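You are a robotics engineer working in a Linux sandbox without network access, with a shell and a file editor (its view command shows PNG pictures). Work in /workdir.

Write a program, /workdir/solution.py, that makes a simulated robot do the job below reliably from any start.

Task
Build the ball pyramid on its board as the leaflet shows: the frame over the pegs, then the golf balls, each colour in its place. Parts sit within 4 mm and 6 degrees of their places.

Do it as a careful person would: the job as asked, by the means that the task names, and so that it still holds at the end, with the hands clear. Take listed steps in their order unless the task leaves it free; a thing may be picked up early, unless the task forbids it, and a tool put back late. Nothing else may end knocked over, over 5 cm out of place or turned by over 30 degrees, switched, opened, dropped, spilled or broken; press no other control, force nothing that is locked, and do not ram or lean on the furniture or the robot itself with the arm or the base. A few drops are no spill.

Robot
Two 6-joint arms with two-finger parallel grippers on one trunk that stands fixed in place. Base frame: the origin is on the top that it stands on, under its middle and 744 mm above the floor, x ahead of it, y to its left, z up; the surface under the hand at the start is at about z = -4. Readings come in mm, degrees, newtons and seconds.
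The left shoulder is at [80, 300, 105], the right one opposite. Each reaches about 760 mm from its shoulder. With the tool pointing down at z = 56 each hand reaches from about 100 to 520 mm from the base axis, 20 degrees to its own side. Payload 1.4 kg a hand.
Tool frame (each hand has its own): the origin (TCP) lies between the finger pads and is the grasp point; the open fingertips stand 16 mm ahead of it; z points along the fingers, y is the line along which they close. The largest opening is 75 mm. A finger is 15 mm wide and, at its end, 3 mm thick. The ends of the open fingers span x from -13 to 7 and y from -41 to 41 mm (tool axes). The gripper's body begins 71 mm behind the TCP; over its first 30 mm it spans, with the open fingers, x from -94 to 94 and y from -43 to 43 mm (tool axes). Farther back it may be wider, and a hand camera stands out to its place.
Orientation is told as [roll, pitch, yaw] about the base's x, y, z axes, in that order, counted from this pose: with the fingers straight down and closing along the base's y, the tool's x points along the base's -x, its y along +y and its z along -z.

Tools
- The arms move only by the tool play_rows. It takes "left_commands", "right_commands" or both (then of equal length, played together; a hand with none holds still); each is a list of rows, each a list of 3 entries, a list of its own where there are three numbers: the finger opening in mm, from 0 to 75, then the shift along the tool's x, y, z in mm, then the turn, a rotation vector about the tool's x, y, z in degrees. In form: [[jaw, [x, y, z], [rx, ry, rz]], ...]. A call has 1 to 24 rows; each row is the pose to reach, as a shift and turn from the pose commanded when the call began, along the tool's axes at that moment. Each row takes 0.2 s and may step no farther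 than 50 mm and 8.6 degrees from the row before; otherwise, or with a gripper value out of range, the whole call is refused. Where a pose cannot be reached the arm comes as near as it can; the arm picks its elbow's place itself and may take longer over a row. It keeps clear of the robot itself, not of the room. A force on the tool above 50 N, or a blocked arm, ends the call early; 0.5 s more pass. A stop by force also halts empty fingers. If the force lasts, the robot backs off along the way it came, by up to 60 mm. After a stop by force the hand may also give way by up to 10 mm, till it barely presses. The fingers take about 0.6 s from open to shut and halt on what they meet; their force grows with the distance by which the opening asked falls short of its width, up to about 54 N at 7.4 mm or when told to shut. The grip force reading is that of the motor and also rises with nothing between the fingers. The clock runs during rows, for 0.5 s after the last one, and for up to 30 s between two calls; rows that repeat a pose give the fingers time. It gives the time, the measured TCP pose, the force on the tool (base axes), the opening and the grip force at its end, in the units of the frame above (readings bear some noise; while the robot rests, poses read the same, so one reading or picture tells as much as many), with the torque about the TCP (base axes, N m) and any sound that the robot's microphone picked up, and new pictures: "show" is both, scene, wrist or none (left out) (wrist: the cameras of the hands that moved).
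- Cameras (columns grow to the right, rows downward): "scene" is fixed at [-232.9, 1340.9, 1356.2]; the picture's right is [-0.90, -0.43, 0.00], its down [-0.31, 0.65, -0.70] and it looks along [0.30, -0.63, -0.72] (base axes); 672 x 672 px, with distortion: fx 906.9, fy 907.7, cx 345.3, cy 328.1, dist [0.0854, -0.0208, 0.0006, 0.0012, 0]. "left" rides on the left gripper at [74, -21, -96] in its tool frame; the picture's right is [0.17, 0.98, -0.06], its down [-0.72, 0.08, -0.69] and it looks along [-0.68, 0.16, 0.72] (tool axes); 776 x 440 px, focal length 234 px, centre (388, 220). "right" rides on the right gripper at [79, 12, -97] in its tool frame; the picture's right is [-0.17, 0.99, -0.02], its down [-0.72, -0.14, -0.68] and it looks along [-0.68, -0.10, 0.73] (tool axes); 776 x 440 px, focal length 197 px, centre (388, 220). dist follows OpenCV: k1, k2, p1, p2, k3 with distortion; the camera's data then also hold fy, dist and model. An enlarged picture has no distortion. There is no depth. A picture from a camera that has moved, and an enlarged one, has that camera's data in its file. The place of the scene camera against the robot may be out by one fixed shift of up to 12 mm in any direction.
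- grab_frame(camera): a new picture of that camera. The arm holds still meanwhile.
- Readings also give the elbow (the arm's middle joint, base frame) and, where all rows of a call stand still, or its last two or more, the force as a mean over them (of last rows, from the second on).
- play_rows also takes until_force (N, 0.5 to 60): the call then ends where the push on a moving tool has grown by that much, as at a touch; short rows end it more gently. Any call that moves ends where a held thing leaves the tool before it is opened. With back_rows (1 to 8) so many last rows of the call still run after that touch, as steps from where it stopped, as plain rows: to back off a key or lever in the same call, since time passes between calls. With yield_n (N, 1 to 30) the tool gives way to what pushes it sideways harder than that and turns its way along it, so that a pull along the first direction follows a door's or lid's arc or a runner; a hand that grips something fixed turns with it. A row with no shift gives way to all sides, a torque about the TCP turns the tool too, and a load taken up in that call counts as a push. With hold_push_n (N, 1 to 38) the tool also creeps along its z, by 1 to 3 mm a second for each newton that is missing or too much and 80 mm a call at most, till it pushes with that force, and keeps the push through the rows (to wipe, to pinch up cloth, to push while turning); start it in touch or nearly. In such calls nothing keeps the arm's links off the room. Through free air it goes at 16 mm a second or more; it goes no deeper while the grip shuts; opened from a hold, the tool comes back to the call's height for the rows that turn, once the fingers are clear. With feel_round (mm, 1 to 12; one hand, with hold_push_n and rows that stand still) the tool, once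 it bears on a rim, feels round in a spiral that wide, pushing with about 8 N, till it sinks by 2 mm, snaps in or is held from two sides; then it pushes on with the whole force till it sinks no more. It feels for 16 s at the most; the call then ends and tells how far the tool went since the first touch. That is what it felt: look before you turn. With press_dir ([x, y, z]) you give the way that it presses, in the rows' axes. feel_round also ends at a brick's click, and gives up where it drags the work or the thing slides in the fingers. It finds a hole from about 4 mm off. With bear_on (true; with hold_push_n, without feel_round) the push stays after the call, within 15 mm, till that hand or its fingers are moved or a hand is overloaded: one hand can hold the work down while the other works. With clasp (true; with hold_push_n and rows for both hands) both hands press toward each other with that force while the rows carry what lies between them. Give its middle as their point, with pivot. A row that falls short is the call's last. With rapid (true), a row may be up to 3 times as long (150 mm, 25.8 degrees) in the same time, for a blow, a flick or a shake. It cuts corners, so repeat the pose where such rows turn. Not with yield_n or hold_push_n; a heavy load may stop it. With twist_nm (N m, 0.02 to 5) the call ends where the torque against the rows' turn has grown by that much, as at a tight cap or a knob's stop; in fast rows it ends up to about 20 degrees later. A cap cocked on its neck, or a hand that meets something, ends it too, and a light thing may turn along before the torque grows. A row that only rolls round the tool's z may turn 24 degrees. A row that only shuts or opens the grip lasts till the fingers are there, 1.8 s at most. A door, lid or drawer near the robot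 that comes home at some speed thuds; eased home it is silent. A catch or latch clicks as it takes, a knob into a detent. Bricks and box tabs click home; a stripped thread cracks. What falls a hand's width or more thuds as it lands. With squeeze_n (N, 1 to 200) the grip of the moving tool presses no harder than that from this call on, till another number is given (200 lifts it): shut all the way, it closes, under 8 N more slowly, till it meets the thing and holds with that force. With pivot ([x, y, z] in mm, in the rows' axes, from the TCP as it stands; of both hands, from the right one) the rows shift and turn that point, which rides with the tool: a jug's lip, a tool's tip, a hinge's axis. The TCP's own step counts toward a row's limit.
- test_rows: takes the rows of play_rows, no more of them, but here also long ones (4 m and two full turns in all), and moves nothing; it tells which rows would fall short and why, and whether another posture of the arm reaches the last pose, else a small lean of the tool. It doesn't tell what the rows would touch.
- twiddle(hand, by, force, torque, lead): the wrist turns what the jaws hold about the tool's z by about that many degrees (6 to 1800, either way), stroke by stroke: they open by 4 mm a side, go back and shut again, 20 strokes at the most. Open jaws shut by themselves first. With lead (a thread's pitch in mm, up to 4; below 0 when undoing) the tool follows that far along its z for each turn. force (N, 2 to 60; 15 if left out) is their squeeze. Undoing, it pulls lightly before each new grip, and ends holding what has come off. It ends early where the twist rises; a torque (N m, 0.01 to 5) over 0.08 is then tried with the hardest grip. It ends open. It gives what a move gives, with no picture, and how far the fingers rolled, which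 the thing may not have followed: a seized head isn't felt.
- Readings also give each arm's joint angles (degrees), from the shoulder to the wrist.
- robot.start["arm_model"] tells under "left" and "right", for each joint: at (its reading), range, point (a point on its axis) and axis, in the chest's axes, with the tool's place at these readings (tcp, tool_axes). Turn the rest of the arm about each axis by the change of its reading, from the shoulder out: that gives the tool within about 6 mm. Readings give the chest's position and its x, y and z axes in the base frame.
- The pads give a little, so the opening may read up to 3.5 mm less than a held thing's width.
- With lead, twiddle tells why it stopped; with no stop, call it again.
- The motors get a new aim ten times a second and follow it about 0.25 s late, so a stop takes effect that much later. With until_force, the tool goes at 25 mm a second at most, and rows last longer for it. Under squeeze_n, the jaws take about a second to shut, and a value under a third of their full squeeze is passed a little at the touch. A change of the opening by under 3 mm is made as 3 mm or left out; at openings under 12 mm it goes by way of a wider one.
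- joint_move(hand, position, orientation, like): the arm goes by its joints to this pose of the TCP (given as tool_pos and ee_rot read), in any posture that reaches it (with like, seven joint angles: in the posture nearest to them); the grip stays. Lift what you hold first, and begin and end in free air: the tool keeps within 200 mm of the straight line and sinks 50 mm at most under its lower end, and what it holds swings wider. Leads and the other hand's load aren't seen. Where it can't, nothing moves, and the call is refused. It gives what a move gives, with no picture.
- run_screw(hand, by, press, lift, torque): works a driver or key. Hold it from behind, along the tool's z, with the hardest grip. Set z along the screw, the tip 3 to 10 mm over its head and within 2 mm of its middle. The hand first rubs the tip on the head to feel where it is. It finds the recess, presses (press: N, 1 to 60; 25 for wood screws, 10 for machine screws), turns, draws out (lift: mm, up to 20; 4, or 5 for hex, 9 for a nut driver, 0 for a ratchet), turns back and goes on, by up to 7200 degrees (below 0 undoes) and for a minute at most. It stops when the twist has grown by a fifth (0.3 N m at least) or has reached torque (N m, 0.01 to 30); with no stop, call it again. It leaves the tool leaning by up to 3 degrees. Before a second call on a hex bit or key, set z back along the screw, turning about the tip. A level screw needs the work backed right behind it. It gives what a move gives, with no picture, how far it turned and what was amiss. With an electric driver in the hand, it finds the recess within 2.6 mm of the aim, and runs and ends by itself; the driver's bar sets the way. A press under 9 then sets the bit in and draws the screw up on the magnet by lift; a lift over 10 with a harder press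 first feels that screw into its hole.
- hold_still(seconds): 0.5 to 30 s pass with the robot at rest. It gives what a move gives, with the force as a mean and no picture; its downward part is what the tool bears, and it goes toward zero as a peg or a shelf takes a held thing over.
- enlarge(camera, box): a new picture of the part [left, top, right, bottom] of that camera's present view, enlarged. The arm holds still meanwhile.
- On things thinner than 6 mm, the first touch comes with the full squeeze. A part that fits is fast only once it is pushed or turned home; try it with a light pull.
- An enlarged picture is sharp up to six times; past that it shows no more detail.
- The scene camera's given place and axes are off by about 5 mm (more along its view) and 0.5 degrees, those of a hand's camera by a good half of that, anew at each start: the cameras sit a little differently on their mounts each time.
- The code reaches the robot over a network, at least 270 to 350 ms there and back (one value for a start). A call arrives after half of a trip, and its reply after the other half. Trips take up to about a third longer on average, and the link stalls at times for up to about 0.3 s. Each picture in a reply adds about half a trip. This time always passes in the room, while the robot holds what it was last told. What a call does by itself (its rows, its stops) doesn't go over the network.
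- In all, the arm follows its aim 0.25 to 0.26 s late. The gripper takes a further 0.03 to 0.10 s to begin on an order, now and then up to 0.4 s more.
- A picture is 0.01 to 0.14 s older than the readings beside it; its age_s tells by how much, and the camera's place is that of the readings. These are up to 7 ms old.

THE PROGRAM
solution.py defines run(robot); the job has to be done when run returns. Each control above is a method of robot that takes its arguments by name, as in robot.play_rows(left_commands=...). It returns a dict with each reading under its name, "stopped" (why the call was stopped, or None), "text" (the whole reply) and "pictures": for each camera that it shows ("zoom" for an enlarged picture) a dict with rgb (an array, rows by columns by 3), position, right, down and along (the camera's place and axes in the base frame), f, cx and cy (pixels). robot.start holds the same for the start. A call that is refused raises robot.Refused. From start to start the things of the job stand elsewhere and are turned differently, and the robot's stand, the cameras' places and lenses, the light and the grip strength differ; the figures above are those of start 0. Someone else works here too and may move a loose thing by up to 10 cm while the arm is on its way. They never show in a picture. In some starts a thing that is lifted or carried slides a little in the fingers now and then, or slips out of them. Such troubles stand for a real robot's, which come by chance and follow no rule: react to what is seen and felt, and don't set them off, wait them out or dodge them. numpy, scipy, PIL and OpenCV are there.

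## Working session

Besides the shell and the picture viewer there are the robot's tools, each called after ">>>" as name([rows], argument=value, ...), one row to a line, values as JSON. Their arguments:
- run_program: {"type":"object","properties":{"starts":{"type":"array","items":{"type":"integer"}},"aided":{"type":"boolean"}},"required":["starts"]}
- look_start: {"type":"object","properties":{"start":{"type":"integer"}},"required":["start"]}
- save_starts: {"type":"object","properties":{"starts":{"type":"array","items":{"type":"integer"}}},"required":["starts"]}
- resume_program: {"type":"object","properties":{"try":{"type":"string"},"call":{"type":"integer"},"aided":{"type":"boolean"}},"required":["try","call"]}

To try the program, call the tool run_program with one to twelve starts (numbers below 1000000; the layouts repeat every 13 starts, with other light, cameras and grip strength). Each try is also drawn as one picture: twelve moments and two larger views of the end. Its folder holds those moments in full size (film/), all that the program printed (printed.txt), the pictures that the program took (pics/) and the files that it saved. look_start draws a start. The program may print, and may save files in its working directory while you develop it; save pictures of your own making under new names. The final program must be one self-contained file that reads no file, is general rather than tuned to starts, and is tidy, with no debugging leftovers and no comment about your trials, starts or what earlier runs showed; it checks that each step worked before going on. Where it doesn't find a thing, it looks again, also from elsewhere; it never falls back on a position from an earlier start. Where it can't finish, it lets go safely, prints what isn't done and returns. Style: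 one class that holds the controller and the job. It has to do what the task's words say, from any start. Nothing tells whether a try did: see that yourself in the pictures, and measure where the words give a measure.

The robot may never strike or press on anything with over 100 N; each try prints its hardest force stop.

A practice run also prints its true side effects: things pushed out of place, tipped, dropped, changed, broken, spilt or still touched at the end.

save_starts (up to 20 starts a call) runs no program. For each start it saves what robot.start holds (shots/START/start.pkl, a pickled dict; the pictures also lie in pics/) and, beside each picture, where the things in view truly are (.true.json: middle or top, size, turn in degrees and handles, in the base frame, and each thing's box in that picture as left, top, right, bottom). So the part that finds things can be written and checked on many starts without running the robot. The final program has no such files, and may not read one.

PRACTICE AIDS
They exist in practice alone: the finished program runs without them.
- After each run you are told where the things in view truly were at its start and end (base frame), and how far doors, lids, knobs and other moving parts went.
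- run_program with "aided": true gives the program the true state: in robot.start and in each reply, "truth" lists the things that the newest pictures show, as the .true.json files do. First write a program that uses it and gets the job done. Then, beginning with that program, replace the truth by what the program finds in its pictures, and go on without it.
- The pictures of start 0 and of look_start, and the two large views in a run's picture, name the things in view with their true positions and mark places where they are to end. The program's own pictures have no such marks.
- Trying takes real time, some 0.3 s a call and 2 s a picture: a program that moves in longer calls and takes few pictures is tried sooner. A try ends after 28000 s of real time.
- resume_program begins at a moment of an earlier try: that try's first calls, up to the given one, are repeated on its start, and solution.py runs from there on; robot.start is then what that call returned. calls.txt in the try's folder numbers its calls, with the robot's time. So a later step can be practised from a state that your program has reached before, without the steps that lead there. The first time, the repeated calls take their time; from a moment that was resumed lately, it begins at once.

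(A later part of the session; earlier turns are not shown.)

View /workdir/v/m0.png

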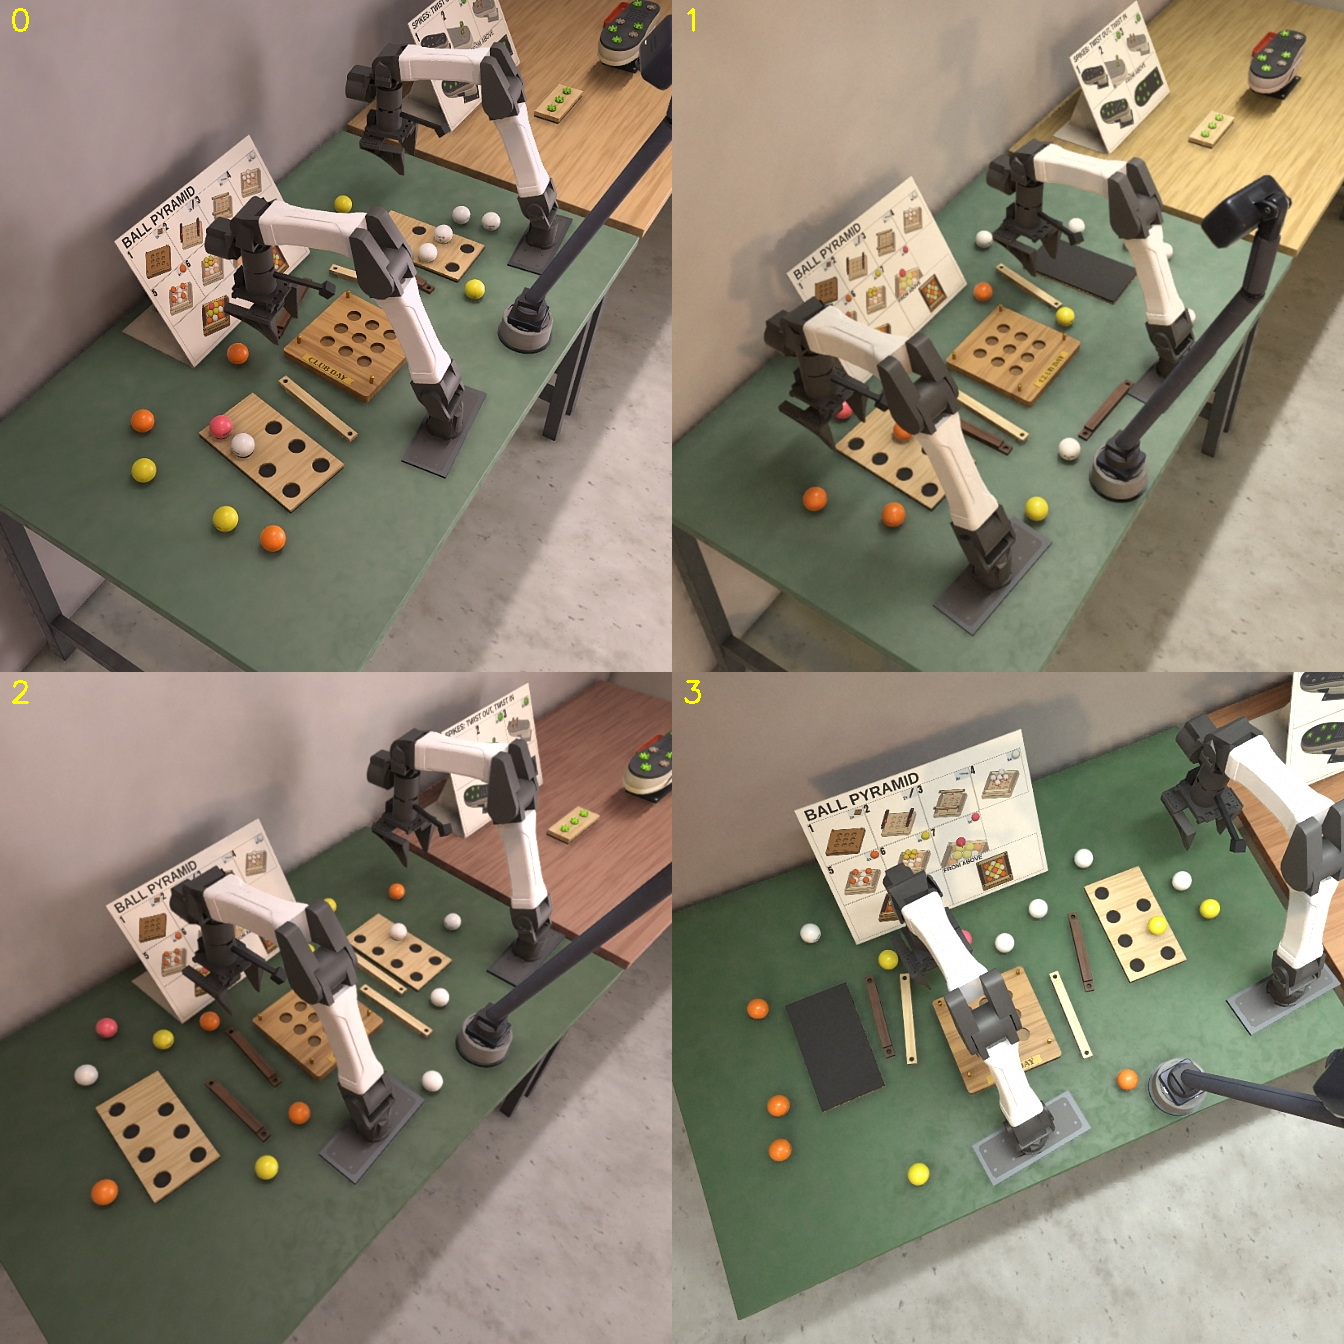

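View /workdir/v/m1.png

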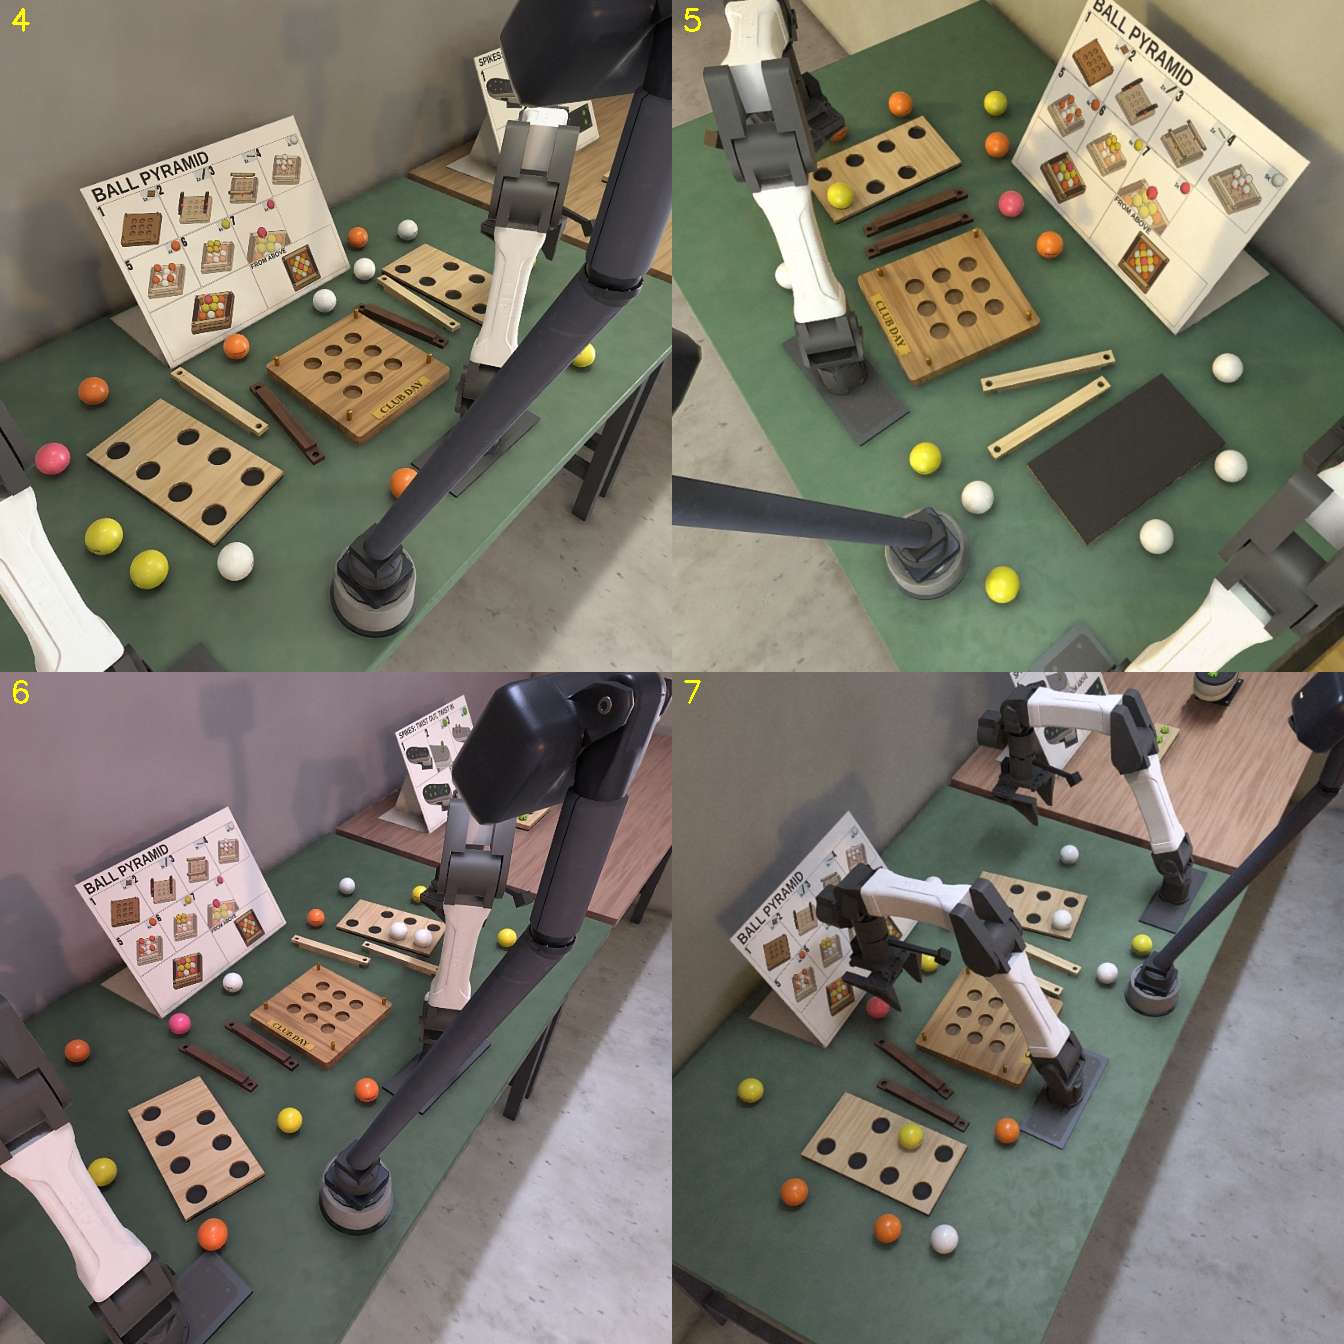

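View /workdir/v/m2.png

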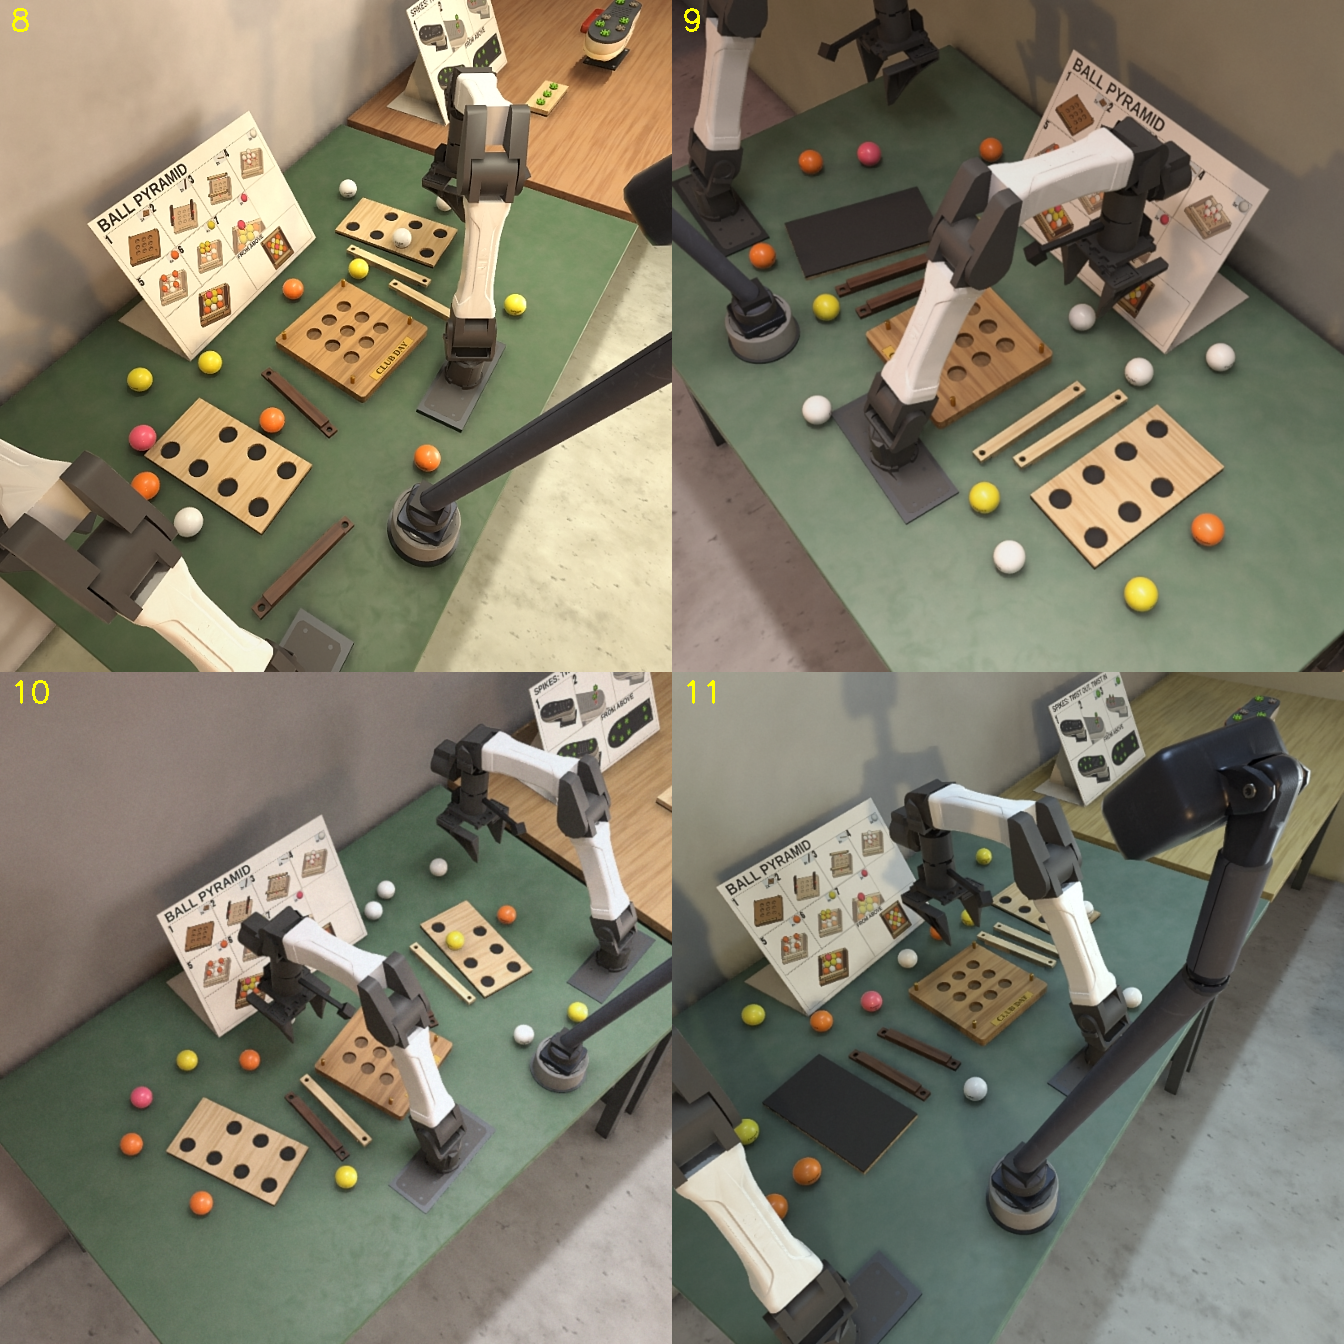

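View /workdir/v/m3.png

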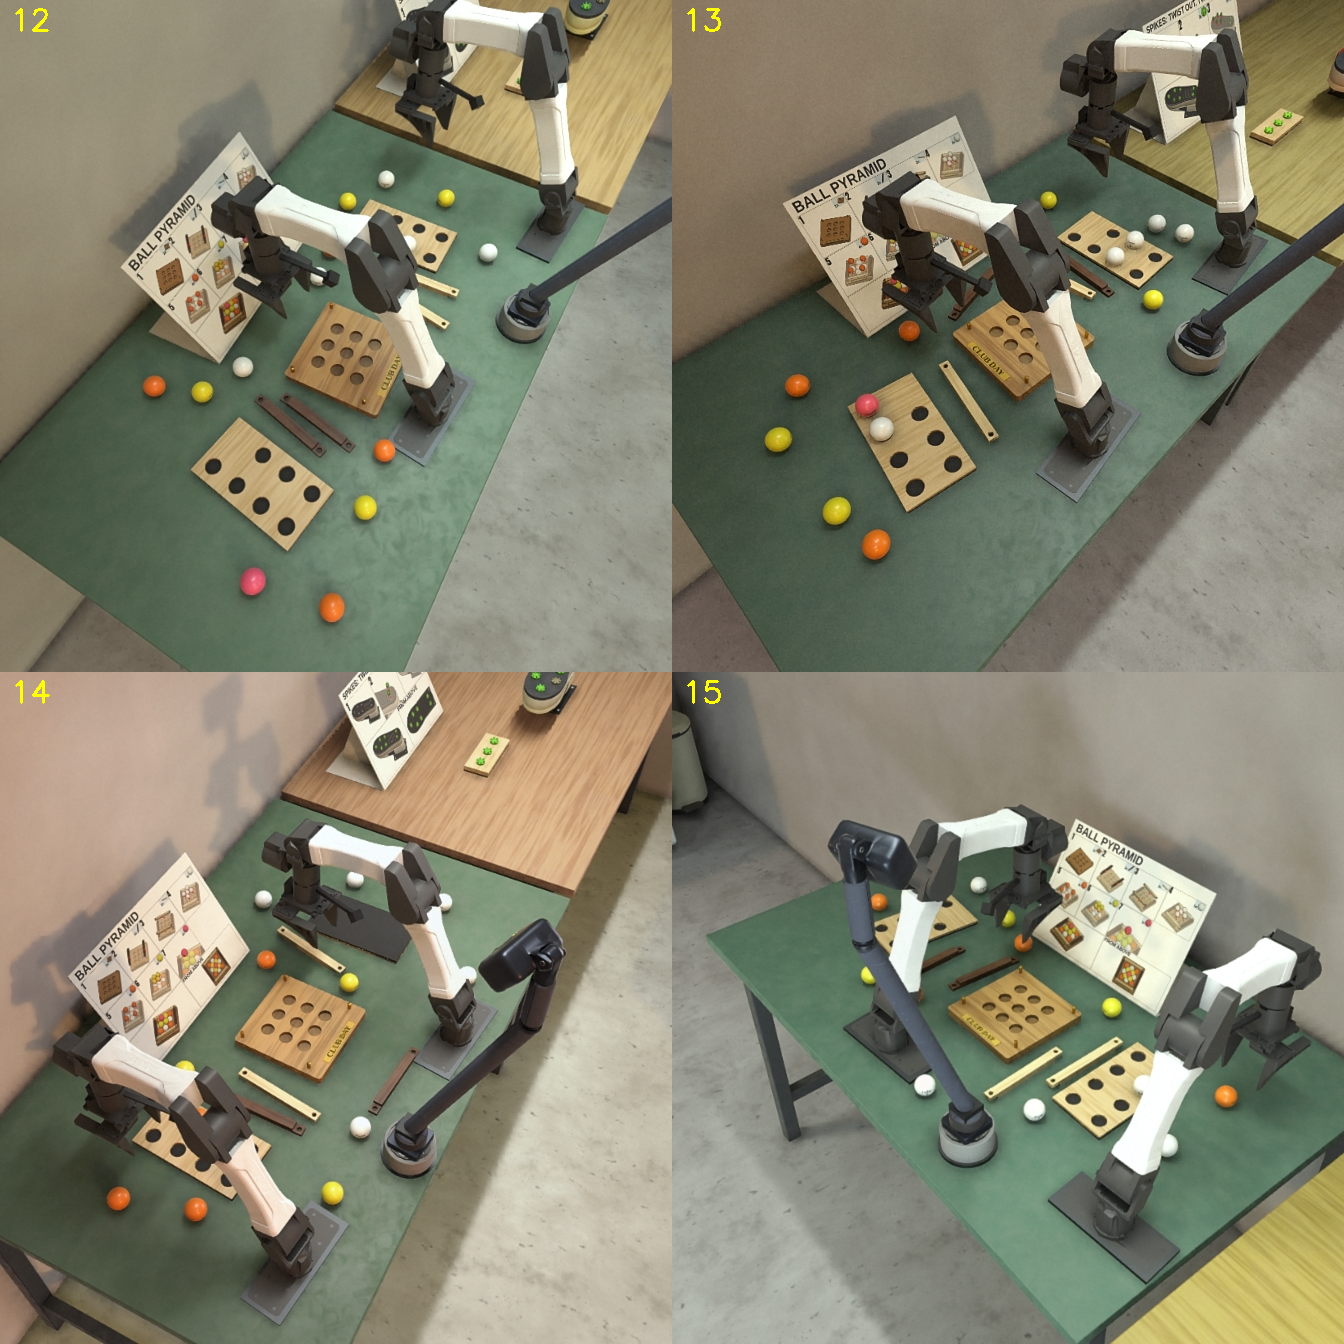

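```bash
cd /workdir && cat > tab.py <<'E'
import json,glob,pickle
for i in range(20):
    T={}
    for f in glob.glob(f'shots/{i}/pics/*.true.json'):
        for t in json.load(open(f))['things']:
            T[(t['name'],tuple(t['centre']))]=t
    s=pickle.load(open(f'shots/{i}/start.pkl','rb'))
    p=s['pictures']
    print('==',i,'scene',p['scene']['position'],p['scene']['f'],p['scene']['rgb'].shape,'L',p['left']['f'],p['left']['rgb'].shape,'R',p['right']['f'],p['right']['rgb'].shape, 'dist' in p['left'], s['left_tool_pos'],s['right_tool_pos'])
    for k,t in sorted(T.items()):
        if 'ball' not in k[0]: print('  ',k,t['size'],t['yaw'],t['tilt'],t['foot_top_z'], {a:b for a,b in t.items() if a not in('name','centre','size','yaw','tilt','foot_top_z','box')} or '')
    if i<13: print('   ',[(k[0][0],)+tuple(int(x) for x in k[1]) for k in sorted(T) if 'ball' in k[0]])
E
python3 tab.py
```

```text
== 0 scene [-232.9 1340.9 1356.2] 906.9 (672, 672, 3) L 233.7 (440, 776, 3) R 196.6 (440, 776, 3) False [396.2, 296.2, 116.4] [396.1, -296.1, 121.7]
   ('dark rail', (311.0, -52.0, 4.0)) [186.0, 20.0, 16.0] 170.0 0 [-4.0, 11.0] 
   ('dark rail', (469.0, 142.0, 4.0)) [186.0, 20.0, 16.0] -84.0 0 [-4.0, 11.0] 
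   ('light rail', (292.0, 371.0, 4.0)) [200.0, 20.0, 16.0] 160.0 0 [-4.0, 12.0] 
   ('light rail', (345.0, 0.0, 4.0)) [200.0, 20.0, 16.0] 1.0 0 [-4.0, 12.0] 
   ('pyramid board', (297.0, 189.0, 16.0)) [209.0, 215.0, 41.0] 169.0 0 [-4.0, 36.0] 
    [('o', 227, 660, 17), ('o', 494, 323, 17), ('o', 520, -112, 17), ('o', 566, 547, 17), ('w', 179, -296, 17), ('w', 250, -288, 17), ('w', 260, -199, 22), ('w', 268, -125, 22), ('w', 368, 518, 22), ('y', 133, -62, 17), ('y', 500, 639, 17)]
== 1 scene [-464.5  953.2 1383.9] 906.9 (672, 672, 3) L 190.9 (440, 776, 3) R 215.2 (440, 776, 3) False [396.3, 296.5, 119.3] [396.5, -296.5, 124.4]
   ('dark rail', (109.0, -126.0, 4.0)) [182.0, 20.0, 16.0] -88.0 0 [-4.0, 12.0] 
   ('dark rail', (286.0, 88.0, 4.0)) [182.0, 20.0, 16.0] 6.0 0 [-4.0, 12.0] 
   ('light rail', (285.0, 37.0, 4.0)) [196.0, 20.0, 16.0] 179.0 0 [-4.0, 12.0] 
   ('light rail', (452.0, -319.0, 4.0)) [196.0, 20.0, 16.0] 173.0 0 [-4.0, 12.0] 
   ('pyramid board', (345.0, -126.0, 16.0)) [205.0, 211.0, 40.0] -85.0 0 [-4.0, 36.0] 
    [('o', 264, 328, 17), ('o', 378, 178, 22), ('o', 398, 390, 17), ('o', 514, -232, 17), ('w', 103, 15, 17), ('w', 113, -443, 17), ('w', 269, -610, 17), ('w', 487, -559, 17), ('w', 633, -381, 17), ('y', 71, 161, 17), ('y', 322, -280, 17)]
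== 2 scene [-191.6  708.   954. ] 547.7 (672, 672, 3) L 213.6 (440, 776, 3) R 216.3 (440, 776, 3) False [394.4, 297.0, 117.2] [396.8, -296.9, 121.7]
   ('dark rail', (284.0, 441.0, 0.0)) [177.0, 19.0, 15.0] -4.0 0 [-7.0, 8.0] 
   ('dark rail', (348.0, 336.0, 0.0)) [177.0, 19.0, 15.0] -9.0 0 [-7.0, 8.0] 
   ('light rail', (192.0, 49.0, 0.0)) [191.0, 19.0, 15.0] -3.0 0 [-7.0, 8.0] 
   ('light rail', (301.0, -13.0, 0.0)) [191.0, 19.0, 15.0] -4.0 0 [-7.0, 8.0] 
   ('pyramid board', (298.0, 186.0, 12.0)) [200.0, 205.0, 39.0] -94.0 0 [-7.0, 32.0] 
    [('o', 179, 376, 13), ('o', 332, 696, 13), ('o', 420, -265, 13), ('o', 473, 338, 13), ('w', 26, 153, 13), ('w', 134, -38, 13), ('w', 246, -262, 13), ('w', 325, -143, 18), ('w', 555, 582, 13), ('y', 151, 491, 13), ('y', 518, -105, 13)]
== 3 scene [ -71.4  420.7 1428. ] 717.0 (672, 672, 3) L 206.2 (440, 776, 3) R 198.5 (440, 776, 3) False [397.8, 296.4, 104.2] [392.1, -296.6, 123.6]
   ('dark rail', (342.0, 13.0, 1.0)) [179.0, 19.0, 15.0] -19.0 0 [-7.0, 8.0] 
   ('dark rail', (426.0, 447.0, 1.0)) [179.0, 19.0, 15.0] -12.0 0 [-7.0, 8.0] 
   ('light rail', (232.0, 106.0, 1.0)) [192.0, 19.0, 15.0] -9.0 0 [-7.0, 8.0] 
   ('light rail', (390.0, 398.0, 1.0)) [192.0, 19.0, 15.0] -23.0 0 [-7.0, 8.0] 
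   ('pyramid board', (280.0, 253.0, 13.0)) [201.0, 207.0, 39.0] -97.0 0 [-7.0, 32.0] 
    [('o', 60, 79, 14), ('o', 276, 726, 14), ('o', 355, 695, 14), ('o', 555, 651, 14), ('w', 367, -254, 14), ('w', 433, 147, 14), ('w', 465, 46, 14), ('w', 519, -100, 14), ('w', 653, 490, 14), ('y', 283, -269, 14), ('y', 520, 376, 14)]
== 4 scene [-269.1  316.9  764.9] 627.1 (672, 672, 3) L 201.5 (440, 776, 3) R 223.0 (440, 776, 3) False [396.3, 296.4, 116.6] [189.5, -628.0, 121.0]
   ('dark rail', (300.0, -109.0, 5.0)) [200.0, 22.0, 17.0] -9.0 0 [-4.0, 13.0] 
   ('dark rail', (337.0, -428.0, 5.0)) [200.0, 22.0, 17.0] 10.0 0 [-4.0, 13.0] 
   ('light rail', (356.0, -498.0, 5.0)) [215.0, 22.0, 17.0] -6.0 0 [-4.0, 13.0] 
   ('light rail', (408.0, -55.0, 5.0)) [215.0, 22.0, 17.0] -174.0 0 [-4.0, 13.0] 
   ('pyramid board', (294.0, -269.0, 18.0)) [226.0, 232.0, 44.0] -90.0 0 [-4.0, 40.0] 
    [('o', 71, -142, 19), ('o', 486, -153, 19), ('o', 559, 82, 19), ('o', 600, -579, 19), ('w', 119, -632, 19), ('w', 145, 104, 19), ('w', 477, -362, 19), ('w', 500, -498, 19), ('w', 542, -684, 19), ('y', 44, -573, 19), ('y', 213, 187, 19)]
== 5 scene [ -73.2 -277.5  994.4] 732.8 (672, 672, 3) L 202.8 (440, 776, 3) R 228.3 (440, 776, 3) False [187.9, 627.8, 116.0] [397.7, -296.2, 121.4]
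   ('dark rail', (306.0, 450.0, 4.0)) [191.0, 21.0, 16.0] -14.0 0 [-4.0, 12.0] 
   ('dark rail', (330.0, 495.0, 4.0)) [191.0, 21.0, 16.0] -11.0 0 [-4.0, 12.0] 
   ('light rail', (253.0, 47.0, 4.0)) [206.0, 21.0, 17.0] -5.0 0 [-4.0, 13.0] 
   ('light rail', (300.0, 106.0, 4.0)) [206.0, 21.0, 17.0] -25.0 0 [-4.0, 13.0] 
   ('pyramid board', (257.0, 302.0, 17.0)) [215.0, 222.0, 42.0] -101.0 0 [-4.0, 38.0] 
    [('o', 322, 735, 18), ('o', 453, 712, 18), ('o', 454, 283, 18), ('o', 529, 517, 18), ('w', 90, 499, 18), ('w', 95, 16, 18), ('w', 245, -177, 18), ('w', 395, -173, 18), ('w', 508, -65, 18), ('y', 50, -95, 18), ('y', 242, 587, 23)]
== 6 scene [-268.5  338.4  794.2] 576.2 (672, 672, 3) L 217.2 (440, 776, 3) R 225.3 (440, 776, 3) False [396.0, 296.5, 119.0] [159.7, -541.3, 124.1]
   ('dark rail', (335.0, -116.0, 2.0)) [176.0, 19.0, 15.0] 3.0 0 [-6.0, 9.0] 
   ('dark rail', (353.0, -26.0, 2.0)) [176.0, 19.0, 15.0] 7.0 0 [-6.0, 9.0] 
   ('light rail', (293.0, -495.0, 2.0)) [190.0, 19.0, 15.0] 11.0 0 [-6.0, 9.0] 
   ('light rail', (428.0, -412.0, 2.0)) [190.0, 19.0, 15.0] 15.0 0 [-6.0, 9.0] 
   ('pyramid board', (303.0, -251.0, 13.0)) [199.0, 204.0, 39.0] -177.0 0 [-6.0, 33.0] 
    [('o', 106, 179, 14), ('o', 109, -156, 14), ('o', 529, -473, 14), ('o', 555, 123, 14), ('w', 155, -421, 14), ('w', 290, -568, 19), ('w', 347, -554, 19), ('w', 495, -187, 14), ('w', 567, -627, 14), ('y', 156, -698, 14), ('y', 162, -24, 14)]
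== 7 scene [-168.4 1015.2 1196.7] 742.2 (672, 672, 3) L 196.1 (440, 776, 3) R 215.0 (440, 776, 3) False [397.9, 296.2, 104.7] [398.2, -296.6, 121.3]
   ('dark rail', (285.0, 445.0, 3.0)) [194.0, 21.0, 17.0] -3.0 0 [-5.0, 12.0] 
   ('dark rail', (343.0, 383.0, 3.0)) [194.0, 21.0, 17.0] -13.0 0 [-5.0, 12.0] 
   ('light rail', (260.0, 11.0, 3.0)) [209.0, 21.0, 17.0] -4.0 0 [-5.0, 12.0] 
   ('light rail', (270.0, 82.0, 3.0)) [209.0, 21.0, 17.0] -3.0 0 [-5.0, 12.0] 
   ('pyramid board', (255.0, 229.0, 16.0)) [219.0, 225.0, 43.0] -88.0 0 [-5.0, 38.0] 
    [('o', 116, 429, 17), ('o', 207, 678, 17), ('o', 380, 697, 17), ('o', 468, 13, 17), ('w', 99, 3, 17), ('w', 116, 651, 17), ('w', 246, -90, 22), ('w', 323, -300, 17), ('w', 555, -56, 17), ('y', 65, -105, 17), ('y', 573, 572, 17)]
== 8 scene [-73.  363.5 882.5] 583.9 (672, 672, 3) L 228.5 (440, 776, 3) R 224.0 (440, 776, 3) False [397.5, 296.5, 116.4] [189.0, -627.6, 121.3]
   ('dark rail', (129.0, 135.0, -2.0)) [187.0, 20.0, 16.0] 75.0 0 [-10.0, 6.0] 
   ('dark rail', (295.0, -101.0, -2.0)) [187.0, 20.0, 16.0] -16.0 0 [-10.0, 6.0] 
   ('light rail', (184.0, -430.0, -2.0)) [201.0, 20.0, 16.0] 171.0 0 [-10.0, 6.0] 
   ('light rail', (314.0, -489.0, -2.0)) [201.0, 20.0, 16.0] -4.0 0 [-10.0, 6.0] 
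   ('pyramid board', (282.0, -275.0, 11.0)) [211.0, 217.0, 41.0] -99.0 0 [-10.0, 31.0] 
    [('o', 43, -105, 12), ('o', 306, -37, 12), ('o', 411, 162, 12), ('o', 448, -320, 12), ('w', 137, -508, 12), ('w', 292, -741, 12), ('w', 313, 174, 12), ('w', 321, -569, 17), ('w', 518, -671, 12), ('y', 35, -505, 12), ('y', 477, -83, 12)]
== 9 scene [-199.5 -955.5 1148. ] 916.0 (672, 672, 3) L 232.2 (440, 776, 3) R 225.6 (440, 776, 3) False [395.2, 296.0, 118.3] [397.2, -296.4, 122.9]
   ('dark rail', (227.0, -2.0, 4.0)) [184.0, 20.0, 16.0] -9.0 0 [-4.0, 12.0] 
   ('dark rail', (233.0, -56.0, 4.0)) [184.0, 20.0, 16.0] -6.0 0 [-4.0, 12.0] 
   ('light rail', (248.0, -373.0, 4.0)) [198.0, 20.0, 16.0] 4.0 0 [-4.0, 12.0] 
   ('light rail', (290.0, -417.0, 4.0)) [198.0, 20.0, 16.0] 2.0 0 [-4.0, 12.0] 
   ('pyramid board', (236.0, -200.0, 17.0)) [207.0, 213.0, 41.0] -88.0 0 [-4.0, 37.0] 
    [('o', 68, 138, 17), ('o', 241, 298, 17), ('o', 339, -649, 17), ('o', 528, 142, 17), ('w', -1, -185, 17), ('w', 100, -533, 17), ('w', 425, -266, 17), ('w', 431, -399, 17), ('w', 549, -447, 17), ('y', 209, -669, 17), ('y', 391, -4, 17)]
== 10 scene [-299.   989.7 1588.8] 934.4 (672, 672, 3) L 196.5 (440, 776, 3) R 216.8 (440, 776, 3) False [395.7, 296.8, 113.7] [398.2, -296.3, 121.0]
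   ('dark rail', (281.0, 402.0, 5.0)) [175.0, 19.0, 15.0] -10.0 0 [-2.0, 13.0] 
   ('dark rail', (326.0, 44.0, 5.0)) [175.0, 19.0, 15.0] -23.0 0 [-2.0, 13.0] 
   ('light rail', (273.0, 357.0, 5.0)) [188.0, 19.0, 15.0] -8.0 0 [-2.0, 13.0] 
   ('light rail', (313.0, -35.0, 5.0)) [188.0, 19.0, 15.0] -11.0 0 [-2.0, 13.0] 
   ('pyramid board', (275.0, 206.0, 17.0)) [197.0, 202.0, 38.0] -83.0 0 [-2.0, 36.0] 
    [('o', 296, -246, 18), ('o', 330, 653, 18), ('o', 470, 384, 18), ('o', 511, 655, 18), ('w', 92, -11, 18), ('w', 485, 265, 18), ('w', 494, -263, 18), ('w', 527, -68, 18), ('w', 543, -133, 18), ('y', 39, -126, 18), ('y', 165, 451, 18)]
== 11 scene [-264.7  346.   855.8] 609.2 (672, 672, 3) L 192.1 (440, 776, 3) R 198.2 (440, 776, 3) False [396.0, 296.4, 116.6] [397.9, -296.4, 121.2]
   ('dark rail', (323.0, -21.0, 4.0)) [173.0, 19.0, 15.0] 7.0 0 [-4.0, 11.0] 
   ('dark rail', (327.0, -95.0, 4.0)) [173.0, 19.0, 15.0] 12.0 0 [-4.0, 11.0] 
   ('light rail', (361.0, -463.0, 4.0)) [186.0, 19.0, 15.0] 7.0 0 [-4.0, 11.0] 
   ('light rail', (367.0, -419.0, 4.0)) [186.0, 19.0, 15.0] 9.0 0 [-4.0, 11.0] 
   ('pyramid board', (342.0, -273.0, 16.0)) [195.0, 201.0, 38.0] -90.0 0 [-4.0, 35.0] 
    [('o', 254, 252, 16), ('o', 266, 186, 16), ('o', 501, -16, 16), ('o', 528, -349, 16), ('w', 98, -447, 16), ('w', 178, -89, 16), ('w', 329, -613, 21), ('w', 512, -241, 16), ('y', 397, 207, 16), ('y', 609, 56, 16), ('y', 654, -633, 16)]
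== 12 scene [-28.7 737.5 991.7] 522.2 (672, 672, 3) L 194.7 (440, 776, 3) R 194.3 (440, 776, 3) False [396.9, 296.6, 118.8] [397.0, -297.0, 123.5]
   ('dark rail', (241.0, 449.0, 2.0)) [183.0, 20.0, 16.0] -5.0 0 [-6.0, 9.0] 
   ('dark rail', (283.0, 485.0, 2.0)) [183.0, 20.0, 16.0] -7.0 0 [-6.0, 9.0] 
   ('light rail', (228.0, 100.0, 2.0)) [197.0, 20.0, 16.0] 175.0 0 [-6.0, 10.0] 
   ('light rail', (249.0, 30.0, 2.0)) [197.0, 20.0, 16.0] 7.0 0 [-6.0, 10.0] 
   ('pyramid board', (263.0, 290.0, 14.0)) [206.0, 212.0, 40.0] -82.0 0 [-6.0, 34.0] 
    [('o', 27, 705, 15), ('o', 94, 429, 15), ('o', 464, 74, 15), ('o', 556, 573, 15), ('w', 146, -123, 15), ('w', 317, -34, 20), ('w', 436, 440, 15), ('w', 441, 158, 15), ('w', 476, -195, 15), ('y', 314, -222, 15), ('y', 468, 530, 15)]
== 13 scene [-117.9  726.6  887.6] 524.2 (672, 672, 3) L 202.5 (440, 776, 3) R 209.8 (440, 776, 3) False [396.1, 296.4, 116.4] [396.3, -296.2, 121.7]
   ('dark rail', (311.0, -52.0, 4.0)) [186.0, 20.0, 16.0] 170.0 0 [-4.0, 11.0] 
   ('dark rail', (469.0, 142.0, 4.0)) [186.0, 20.0, 16.0] -84.0 0 [-4.0, 11.0] 
   ('light rail', (292.0, 371.0, 4.0)) [200.0, 20.0, 16.0] 160.0 0 [-4.0, 12.0] 
   ('light rail', (345.0, 0.0, 4.0)) [200.0, 20.0, 16.0] 1.0 0 [-4.0, 12.0] 
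   ('pyramid board', (297.0, 189.0, 16.0)) [209.0, 215.0, 41.0] 169.0 0 [-4.0, 36.0] 
== 14 scene [-343.   776.7 1581.5] 897.9 (672, 672, 3) L 185.3 (440, 776, 3) R 206.4 (440, 776, 3) False [396.4, 296.3, 119.1] [396.9, -296.5, 124.4]
   ('dark rail', (109.0, -126.0, 4.0)) [182.0, 20.0, 16.0] -88.0 0 [-4.0, 12.0] 
   ('dark rail', (286.0, 88.0, 4.0)) [182.0, 20.0, 16.0] 6.0 0 [-4.0, 12.0] 
   ('light rail', (285.0, 37.0, 4.0)) [196.0, 20.0, 16.0] 179.0 0 [-4.0, 12.0] 
   ('light rail', (452.0, -319.0, 4.0)) [196.0, 20.0, 16.0] 173.0 0 [-4.0, 12.0] 
   ('pyramid board', (345.0, -126.0, 16.0)) [205.0, 211.0, 40.0] -85.0 0 [-4.0, 36.0] 
== 15 scene [-664.3 -816.5 1280.3] 897.9 (672, 672, 3) L 201.4 (440, 776, 3) R 188.1 (440, 776, 3) False [394.8, 297.0, 117.3] [396.6, -296.7, 121.4]
   ('dark rail', (284.0, 441.0, 0.0)) [177.0, 19.0, 15.0] -4.0 0 [-7.0, 8.0] 
   ('dark rail', (348.0, 336.0, 0.0)) [177.0, 19.0, 15.0] -9.0 0 [-7.0, 8.0] 
   ('light rail', (192.0, 49.0, 0.0)) [191.0, 19.0, 15.0] -3.0 0 [-7.0, 8.0] 
   ('light rail', (301.0, -13.0, 0.0)) [191.0, 19.0, 15.0] -4.0 0 [-7.0, 8.0] 
   ('pyramid board', (298.0, 186.0, 12.0)) [200.0, 205.0, 39.0] -94.0 0 [-7.0, 32.0] 
== 16 scene [-251.8 1488.3 1197.1] 916.0 (672, 672, 3) L 231.2 (440, 776, 3) R 199.0 (440, 776, 3) False [397.5, 296.1, 104.2] [392.3, -296.4, 123.6]
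   ('dark rail', (342.0, 13.0, 1.0)) [179.0, 19.0, 15.0] -19.0 0 [-7.0, 8.0] 
   ('dark rail', (426.0, 447.0, 1.0)) [179.0, 19.0, 15.0] -12.0 0 [-7.0, 8.0] 
   ('light rail', (232.0, 106.0, 1.0)) [192.0, 19.0, 15.0] -9.0 0 [-7.0, 8.0] 
   ('light rail', (390.0, 398.0, 1.0)) [192.0, 19.0, 15.0] -23.0 0 [-7.0, 8.0] 
   ('pyramid board', (280.0, 253.0, 13.0)) [201.0, 207.0, 39.0] -97.0 0 [-7.0, 32.0] 
== 17 scene [ -67.6 -492.  1455.6] 723.0 (672, 672, 3) L 213.5 (440, 776, 3) R 191.4 (440, 776, 3) False [396.3, 296.4, 116.5] [189.1, -627.9, 120.9]
   ('dark rail', (300.0, -109.0, 5.0)) [200.0, 22.0, 17.0] -9.0 0 [-4.0, 13.0] 
   ('dark rail', (337.0, -428.0, 5.0)) [200.0, 22.0, 17.0] 10.0 0 [-4.0, 13.0] 
   ('light rail', (356.0, -498.0, 5.0)) [215.0, 22.0, 17.0] -6.0 0 [-4.0, 13.0] 
   ('light rail', (408.0, -55.0, 5.0)) [215.0, 22.0, 17.0] -174.0 0 [-4.0, 13.0] 
   ('pyramid board', (294.0, -269.0, 18.0)) [226.0, 232.0, 44.0] -90.0 0 [-4.0, 40.0] 
== 18 scene [-315.5 -460.2  664.1] 637.4 (672, 672, 3) L 191.5 (440, 776, 3) R 223.1 (440, 776, 3) False [187.8, 627.5, 116.0] [398.0, -296.5, 121.5]
   ('dark rail', (306.0, 450.0, 4.0)) [191.0, 21.0, 16.0] -14.0 0 [-4.0, 12.0] 
   ('dark rail', (330.0, 495.0, 4.0)) [191.0, 21.0, 16.0] -11.0 0 [-4.0, 12.0] 
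   ('light rail', (253.0, 47.0, 4.0)) [206.0, 21.0, 17.0] -5.0 0 [-4.0, 13.0] 
   ('light rail', (300.0, 106.0, 4.0)) [206.0, 21.0, 17.0] -25.0 0 [-4.0, 13.0] 
   ('pyramid board', (257.0, 302.0, 17.0)) [215.0, 222.0, 42.0] -101.0 0 [-4.0, 38.0] 
== 19 scene [-142.1  292.5  917.6] 613.1 (672, 672, 3) L 206.1 (440, 776, 3) R 194.3 (440, 776, 3) False [396.3, 296.8, 119.4] [159.8, -541.5, 124.2]
   ('dark rail', (335.0, -116.0, 2.0)) [176.0, 19.0, 15.0] 3.0 0 [-6.0, 9.0] 
   ('dark rail', (353.0, -26.0, 2.0)) [176.0, 19.0, 15.0] 7.0 0 [-6.0, 9.0] 
   ('light rail', (293.0, -495.0, 2.0)) [190.0, 19.0, 15.0] 11.0 0 [-6.0, 9.0] 
   ('light rail', (428.0, -412.0, 2.0)) [190.0, 19.0, 15.0] 15.0 0 [-6.0, 9.0] 
   ('pyramid board', (303.0, -251.0, 13.0)) [199.0, 204.0, 39.0] -177.0 0 [-6.0, 33.0] 
```

```bash
cd /workdir && cat > solution.py <<'E'
def run(robot):
    for box in ([75,110,355,390],[100,170,220,290],[160,150,280,270],[215,125,335,245],[130,230,250,350],[225,195,345,315],[255,285,455,485],[160,340,340,480],[230,370,340,480],[345,260,465,380]):
        r=robot.enlarge(camera="scene",box=box)
        print(r["text"], r["pictures"]["zoom"]["rgb"].shape)
    r=robot.enlarge(camera="right",box=[288,120,488,320])
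    print(r["text"], {k:(v if k!='rgb' else v.shape) for k,v in r["pictures"]["zoom"].items()})
    r=robot.enlarge(camera="right",box=[0,0,776,440])
    print(r["text"], {k:(v if k!='rgb' else v.shape) for k,v in r["pictures"]["zoom"].items()})
    print(r.keys()); print(r.get("truth"))
    print(dir(robot))
E
```

```text
(no output)
```

>>> run_program(starts=[4], aided=true)

```text
start 4: the program ran to its end; ended at 6 s after 12 calls; force stops 0; side effects: none; picture: runs/002_start4/film.png
truly, at the start (base frame, mm): pyramid board middle [294.0, -269.0, 18.0], turned -90.0 degrees; dark rail middle [300.0, -109.0, 5.0], turned -9.0 degrees; light rail middle [408.0, -55.0, 5.0], turned -174.0 degrees; dark rail middle [337.0, -428.0, 5.0], turned 10.0 degrees; light rail middle [356.0, -498.0, 5.0], turned -6.0 degrees; orange golf ball middle [71.0, -142.0, 19.0], turned -130.0 degrees; white golf ball middle [500.0, -498.0, 19.0], turned 127.0 degrees; orange golf ball middle [486.0, -153.0, 19.0], turned -110.0 degrees; white golf ball middle [542.0, -684.0, 19.0], turned -79.0 degrees; white golf ball middle [145.0, 104.0, 19.0], turned -41.0 degrees; white golf ball middle [119.0, -632.0, 19.0], turned -70.0 degrees; orange golf ball middle [559.0, 82.0, 19.0], turned 14.0 degrees; white golf ball middle [477.0, -362.0, 19.0], turned 101.0 degrees; orange golf ball middle [600.0, -579.0, 19.0], turned 131.0 degrees; yellow golf ball middle [213.0, 187.0, 19.0], turned 173.0 degrees; yellow golf ball middle [44.0, -573.0, 19.0], turned 1.0 degrees
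truly, at the end (base frame, mm): pyramid board middle [294.0, -269.0, 18.0], turned -90.0 degrees; dark rail middle [300.0, -109.0, 5.0], turned -9.0 degrees; light rail middle [408.0, -55.0, 5.0], turned -174.0 degrees; dark rail middle [337.0, -428.0, 5.0], turned 10.0 degrees; light rail middle [356.0, -498.0, 5.0], turned -6.0 degrees; orange golf ball middle [71.0, -142.0, 19.0], turned -130.0 degrees; white golf ball middle [500.0, -498.0, 19.0], turned 127.0 degrees; orange golf ball middle [486.0, -153.0, 19.0], turned -110.0 degrees; white golf ball middle [542.0, -684.0, 19.0], turned -79.0 degrees; white golf ball middle [145.0, 104.0, 19.0], turned -41.0 degrees; white golf ball middle [119.0, -632.0, 19.0], turned -70.0 degrees; orange golf ball middle [559.0, 82.0, 19.0], turned 14.0 degrees; white golf ball middle [477.0, -362.0, 19.0], turned 101.0 degrees; orange golf ball middle [600.0, -579.0, 19.0], turned 131.0 degrees; yellow golf ball middle [213.0, 187.0, 19.0], turned 173.0 degrees; yellow golf ball middle [44.0, -573.0, 19.0], turned 1.0 degrees
ot_top_z': [-4.0, 13.0]}, {'name': 'light rail', 'centre': [408.0, -55.0, 5.0], 'size': [215.0, 22.0, 17.0], 'yaw': -174.0, 'tilt': 0, 'foot_top_z': [-4.0, 13.0]}, {'name': 'dark rail', 'centre': [337.0, -428.0, 5.0], 'size': [200.0, 22.0, 17.0], 'yaw': 10.0, 'tilt': 0, 'foot_top_z': [-4.0, 13.0]}, {'name': 'light rail', 'centre': [356.0, -498.0, 5.0], 'size': [215.0, 22.0, 17.0], 'yaw': -6.0, 'tilt': 0, 'foot_top_z': [-4.0, 13.0]}, {'name': 'orange golf ball', 'centre': [71.0, -142.0, 19.0], 'size': [46.0, 46.0, 46.0], 'yaw': -130.0, 'tilt': 0, 'foot_top_z': [-4.0, 42.0]}, {'name': 'white golf ball', 'centre': [500.0, -498.0, 19.0], 'size': [46.0, 46.0, 46.0], 'yaw': 127.0, 'tilt': 0, 'foot_top_z': [-4.0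, 42.0]}, {'name': 'orange golf ball', 'centre': [486.0, -153.0, 19.0], 'size': [46.0, 46.0, 46.0], 'yaw': -110.0, 'tilt': 0, 'foot_top_z': [-4.0, 42.0]}, {'name': 'white golf ball', 'centre': [542.0, -684.0, 19.0], 'size': [46.0, 46.0, 46.0], 'yaw': -79.0, 'tilt': 0, 'foot_top_z': [-4.0, 42.0]}, {'name': 'white golf ball', 'centre': [145.0, 104.0, 19.0], 'size': [46.0, 46.0, 46.0], 'yaw': -41.0, 'tilt': 0, 'foot_top_z': [-4.0, 42.0]}, {'name': 'white golf ball', 'centre': [119.0, -632.0, 19.0], 'size': [46.0, 46.0, 46.0], 'yaw': -70.0, 'tilt': 106, 'foot_top_z': [-13.0, 51.0]}, {'name': 'orange golf ball', 'centre': [559.0, 82.0, 19.0], 'size': [46.0, 46.0, 46.0], 'yaw': 14.0, 'tilt': 0, 'foot_top_z': [-4.0, 42.0]}, {'name': 'white golf ball', 'centre': [477.0, -362.0, 19.0], 'size': [46.0, 46.0, 46.0], 'yaw': 101.0, 'tilt': 0, 'foot_top_z': [-4.0, 42.0]}, {'name': 'orange golf ball', 'centre': [600.0, -579.0, 19.0], 'size': [46.0, 46.0, 46.0], 'yaw': 131.0, 'tilt': 0, 'foot_top_z': [-4.0, 42.0]}, {'name': 'yellow golf ball', 'centre': [213.0, 187.0, 19.0], 'size': [46.0, 46.0, 46.0], 'yaw': 173.0, 'tilt': 0, 'foot_top_z': [-4.0, 42.0]}, {'name': 'yellow golf ball', 'centre': [44.0, -573.0, 19.0], 'size': [46.0, 46.0, 46.0], 'yaw': 1.0, 'tilt': 134, 'foot_top_z': [-20.0, 58.0]}]
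['Refused', '__class__', '__copy__', '__deepcopy__', '__delattr__', '__dict__', '__dir__', '__doc__', '__eq__', '__firstlineno__', '__format__', '__ge__', '__getattr__', '__getattribute__', '__getstate__', '__gt__', '__hash__', '__init__', '__init_subclass__', '__le__', '__lt__', '__module__', '__ne__', '__new__', '__reduce__', '__reduce_ex__', '__repr__', '__setattr__', '__sizeof__', '__static_attributes__', '__str__', '__subclasshook__', '__weakref__', '_answer', '_n', 'start']
```

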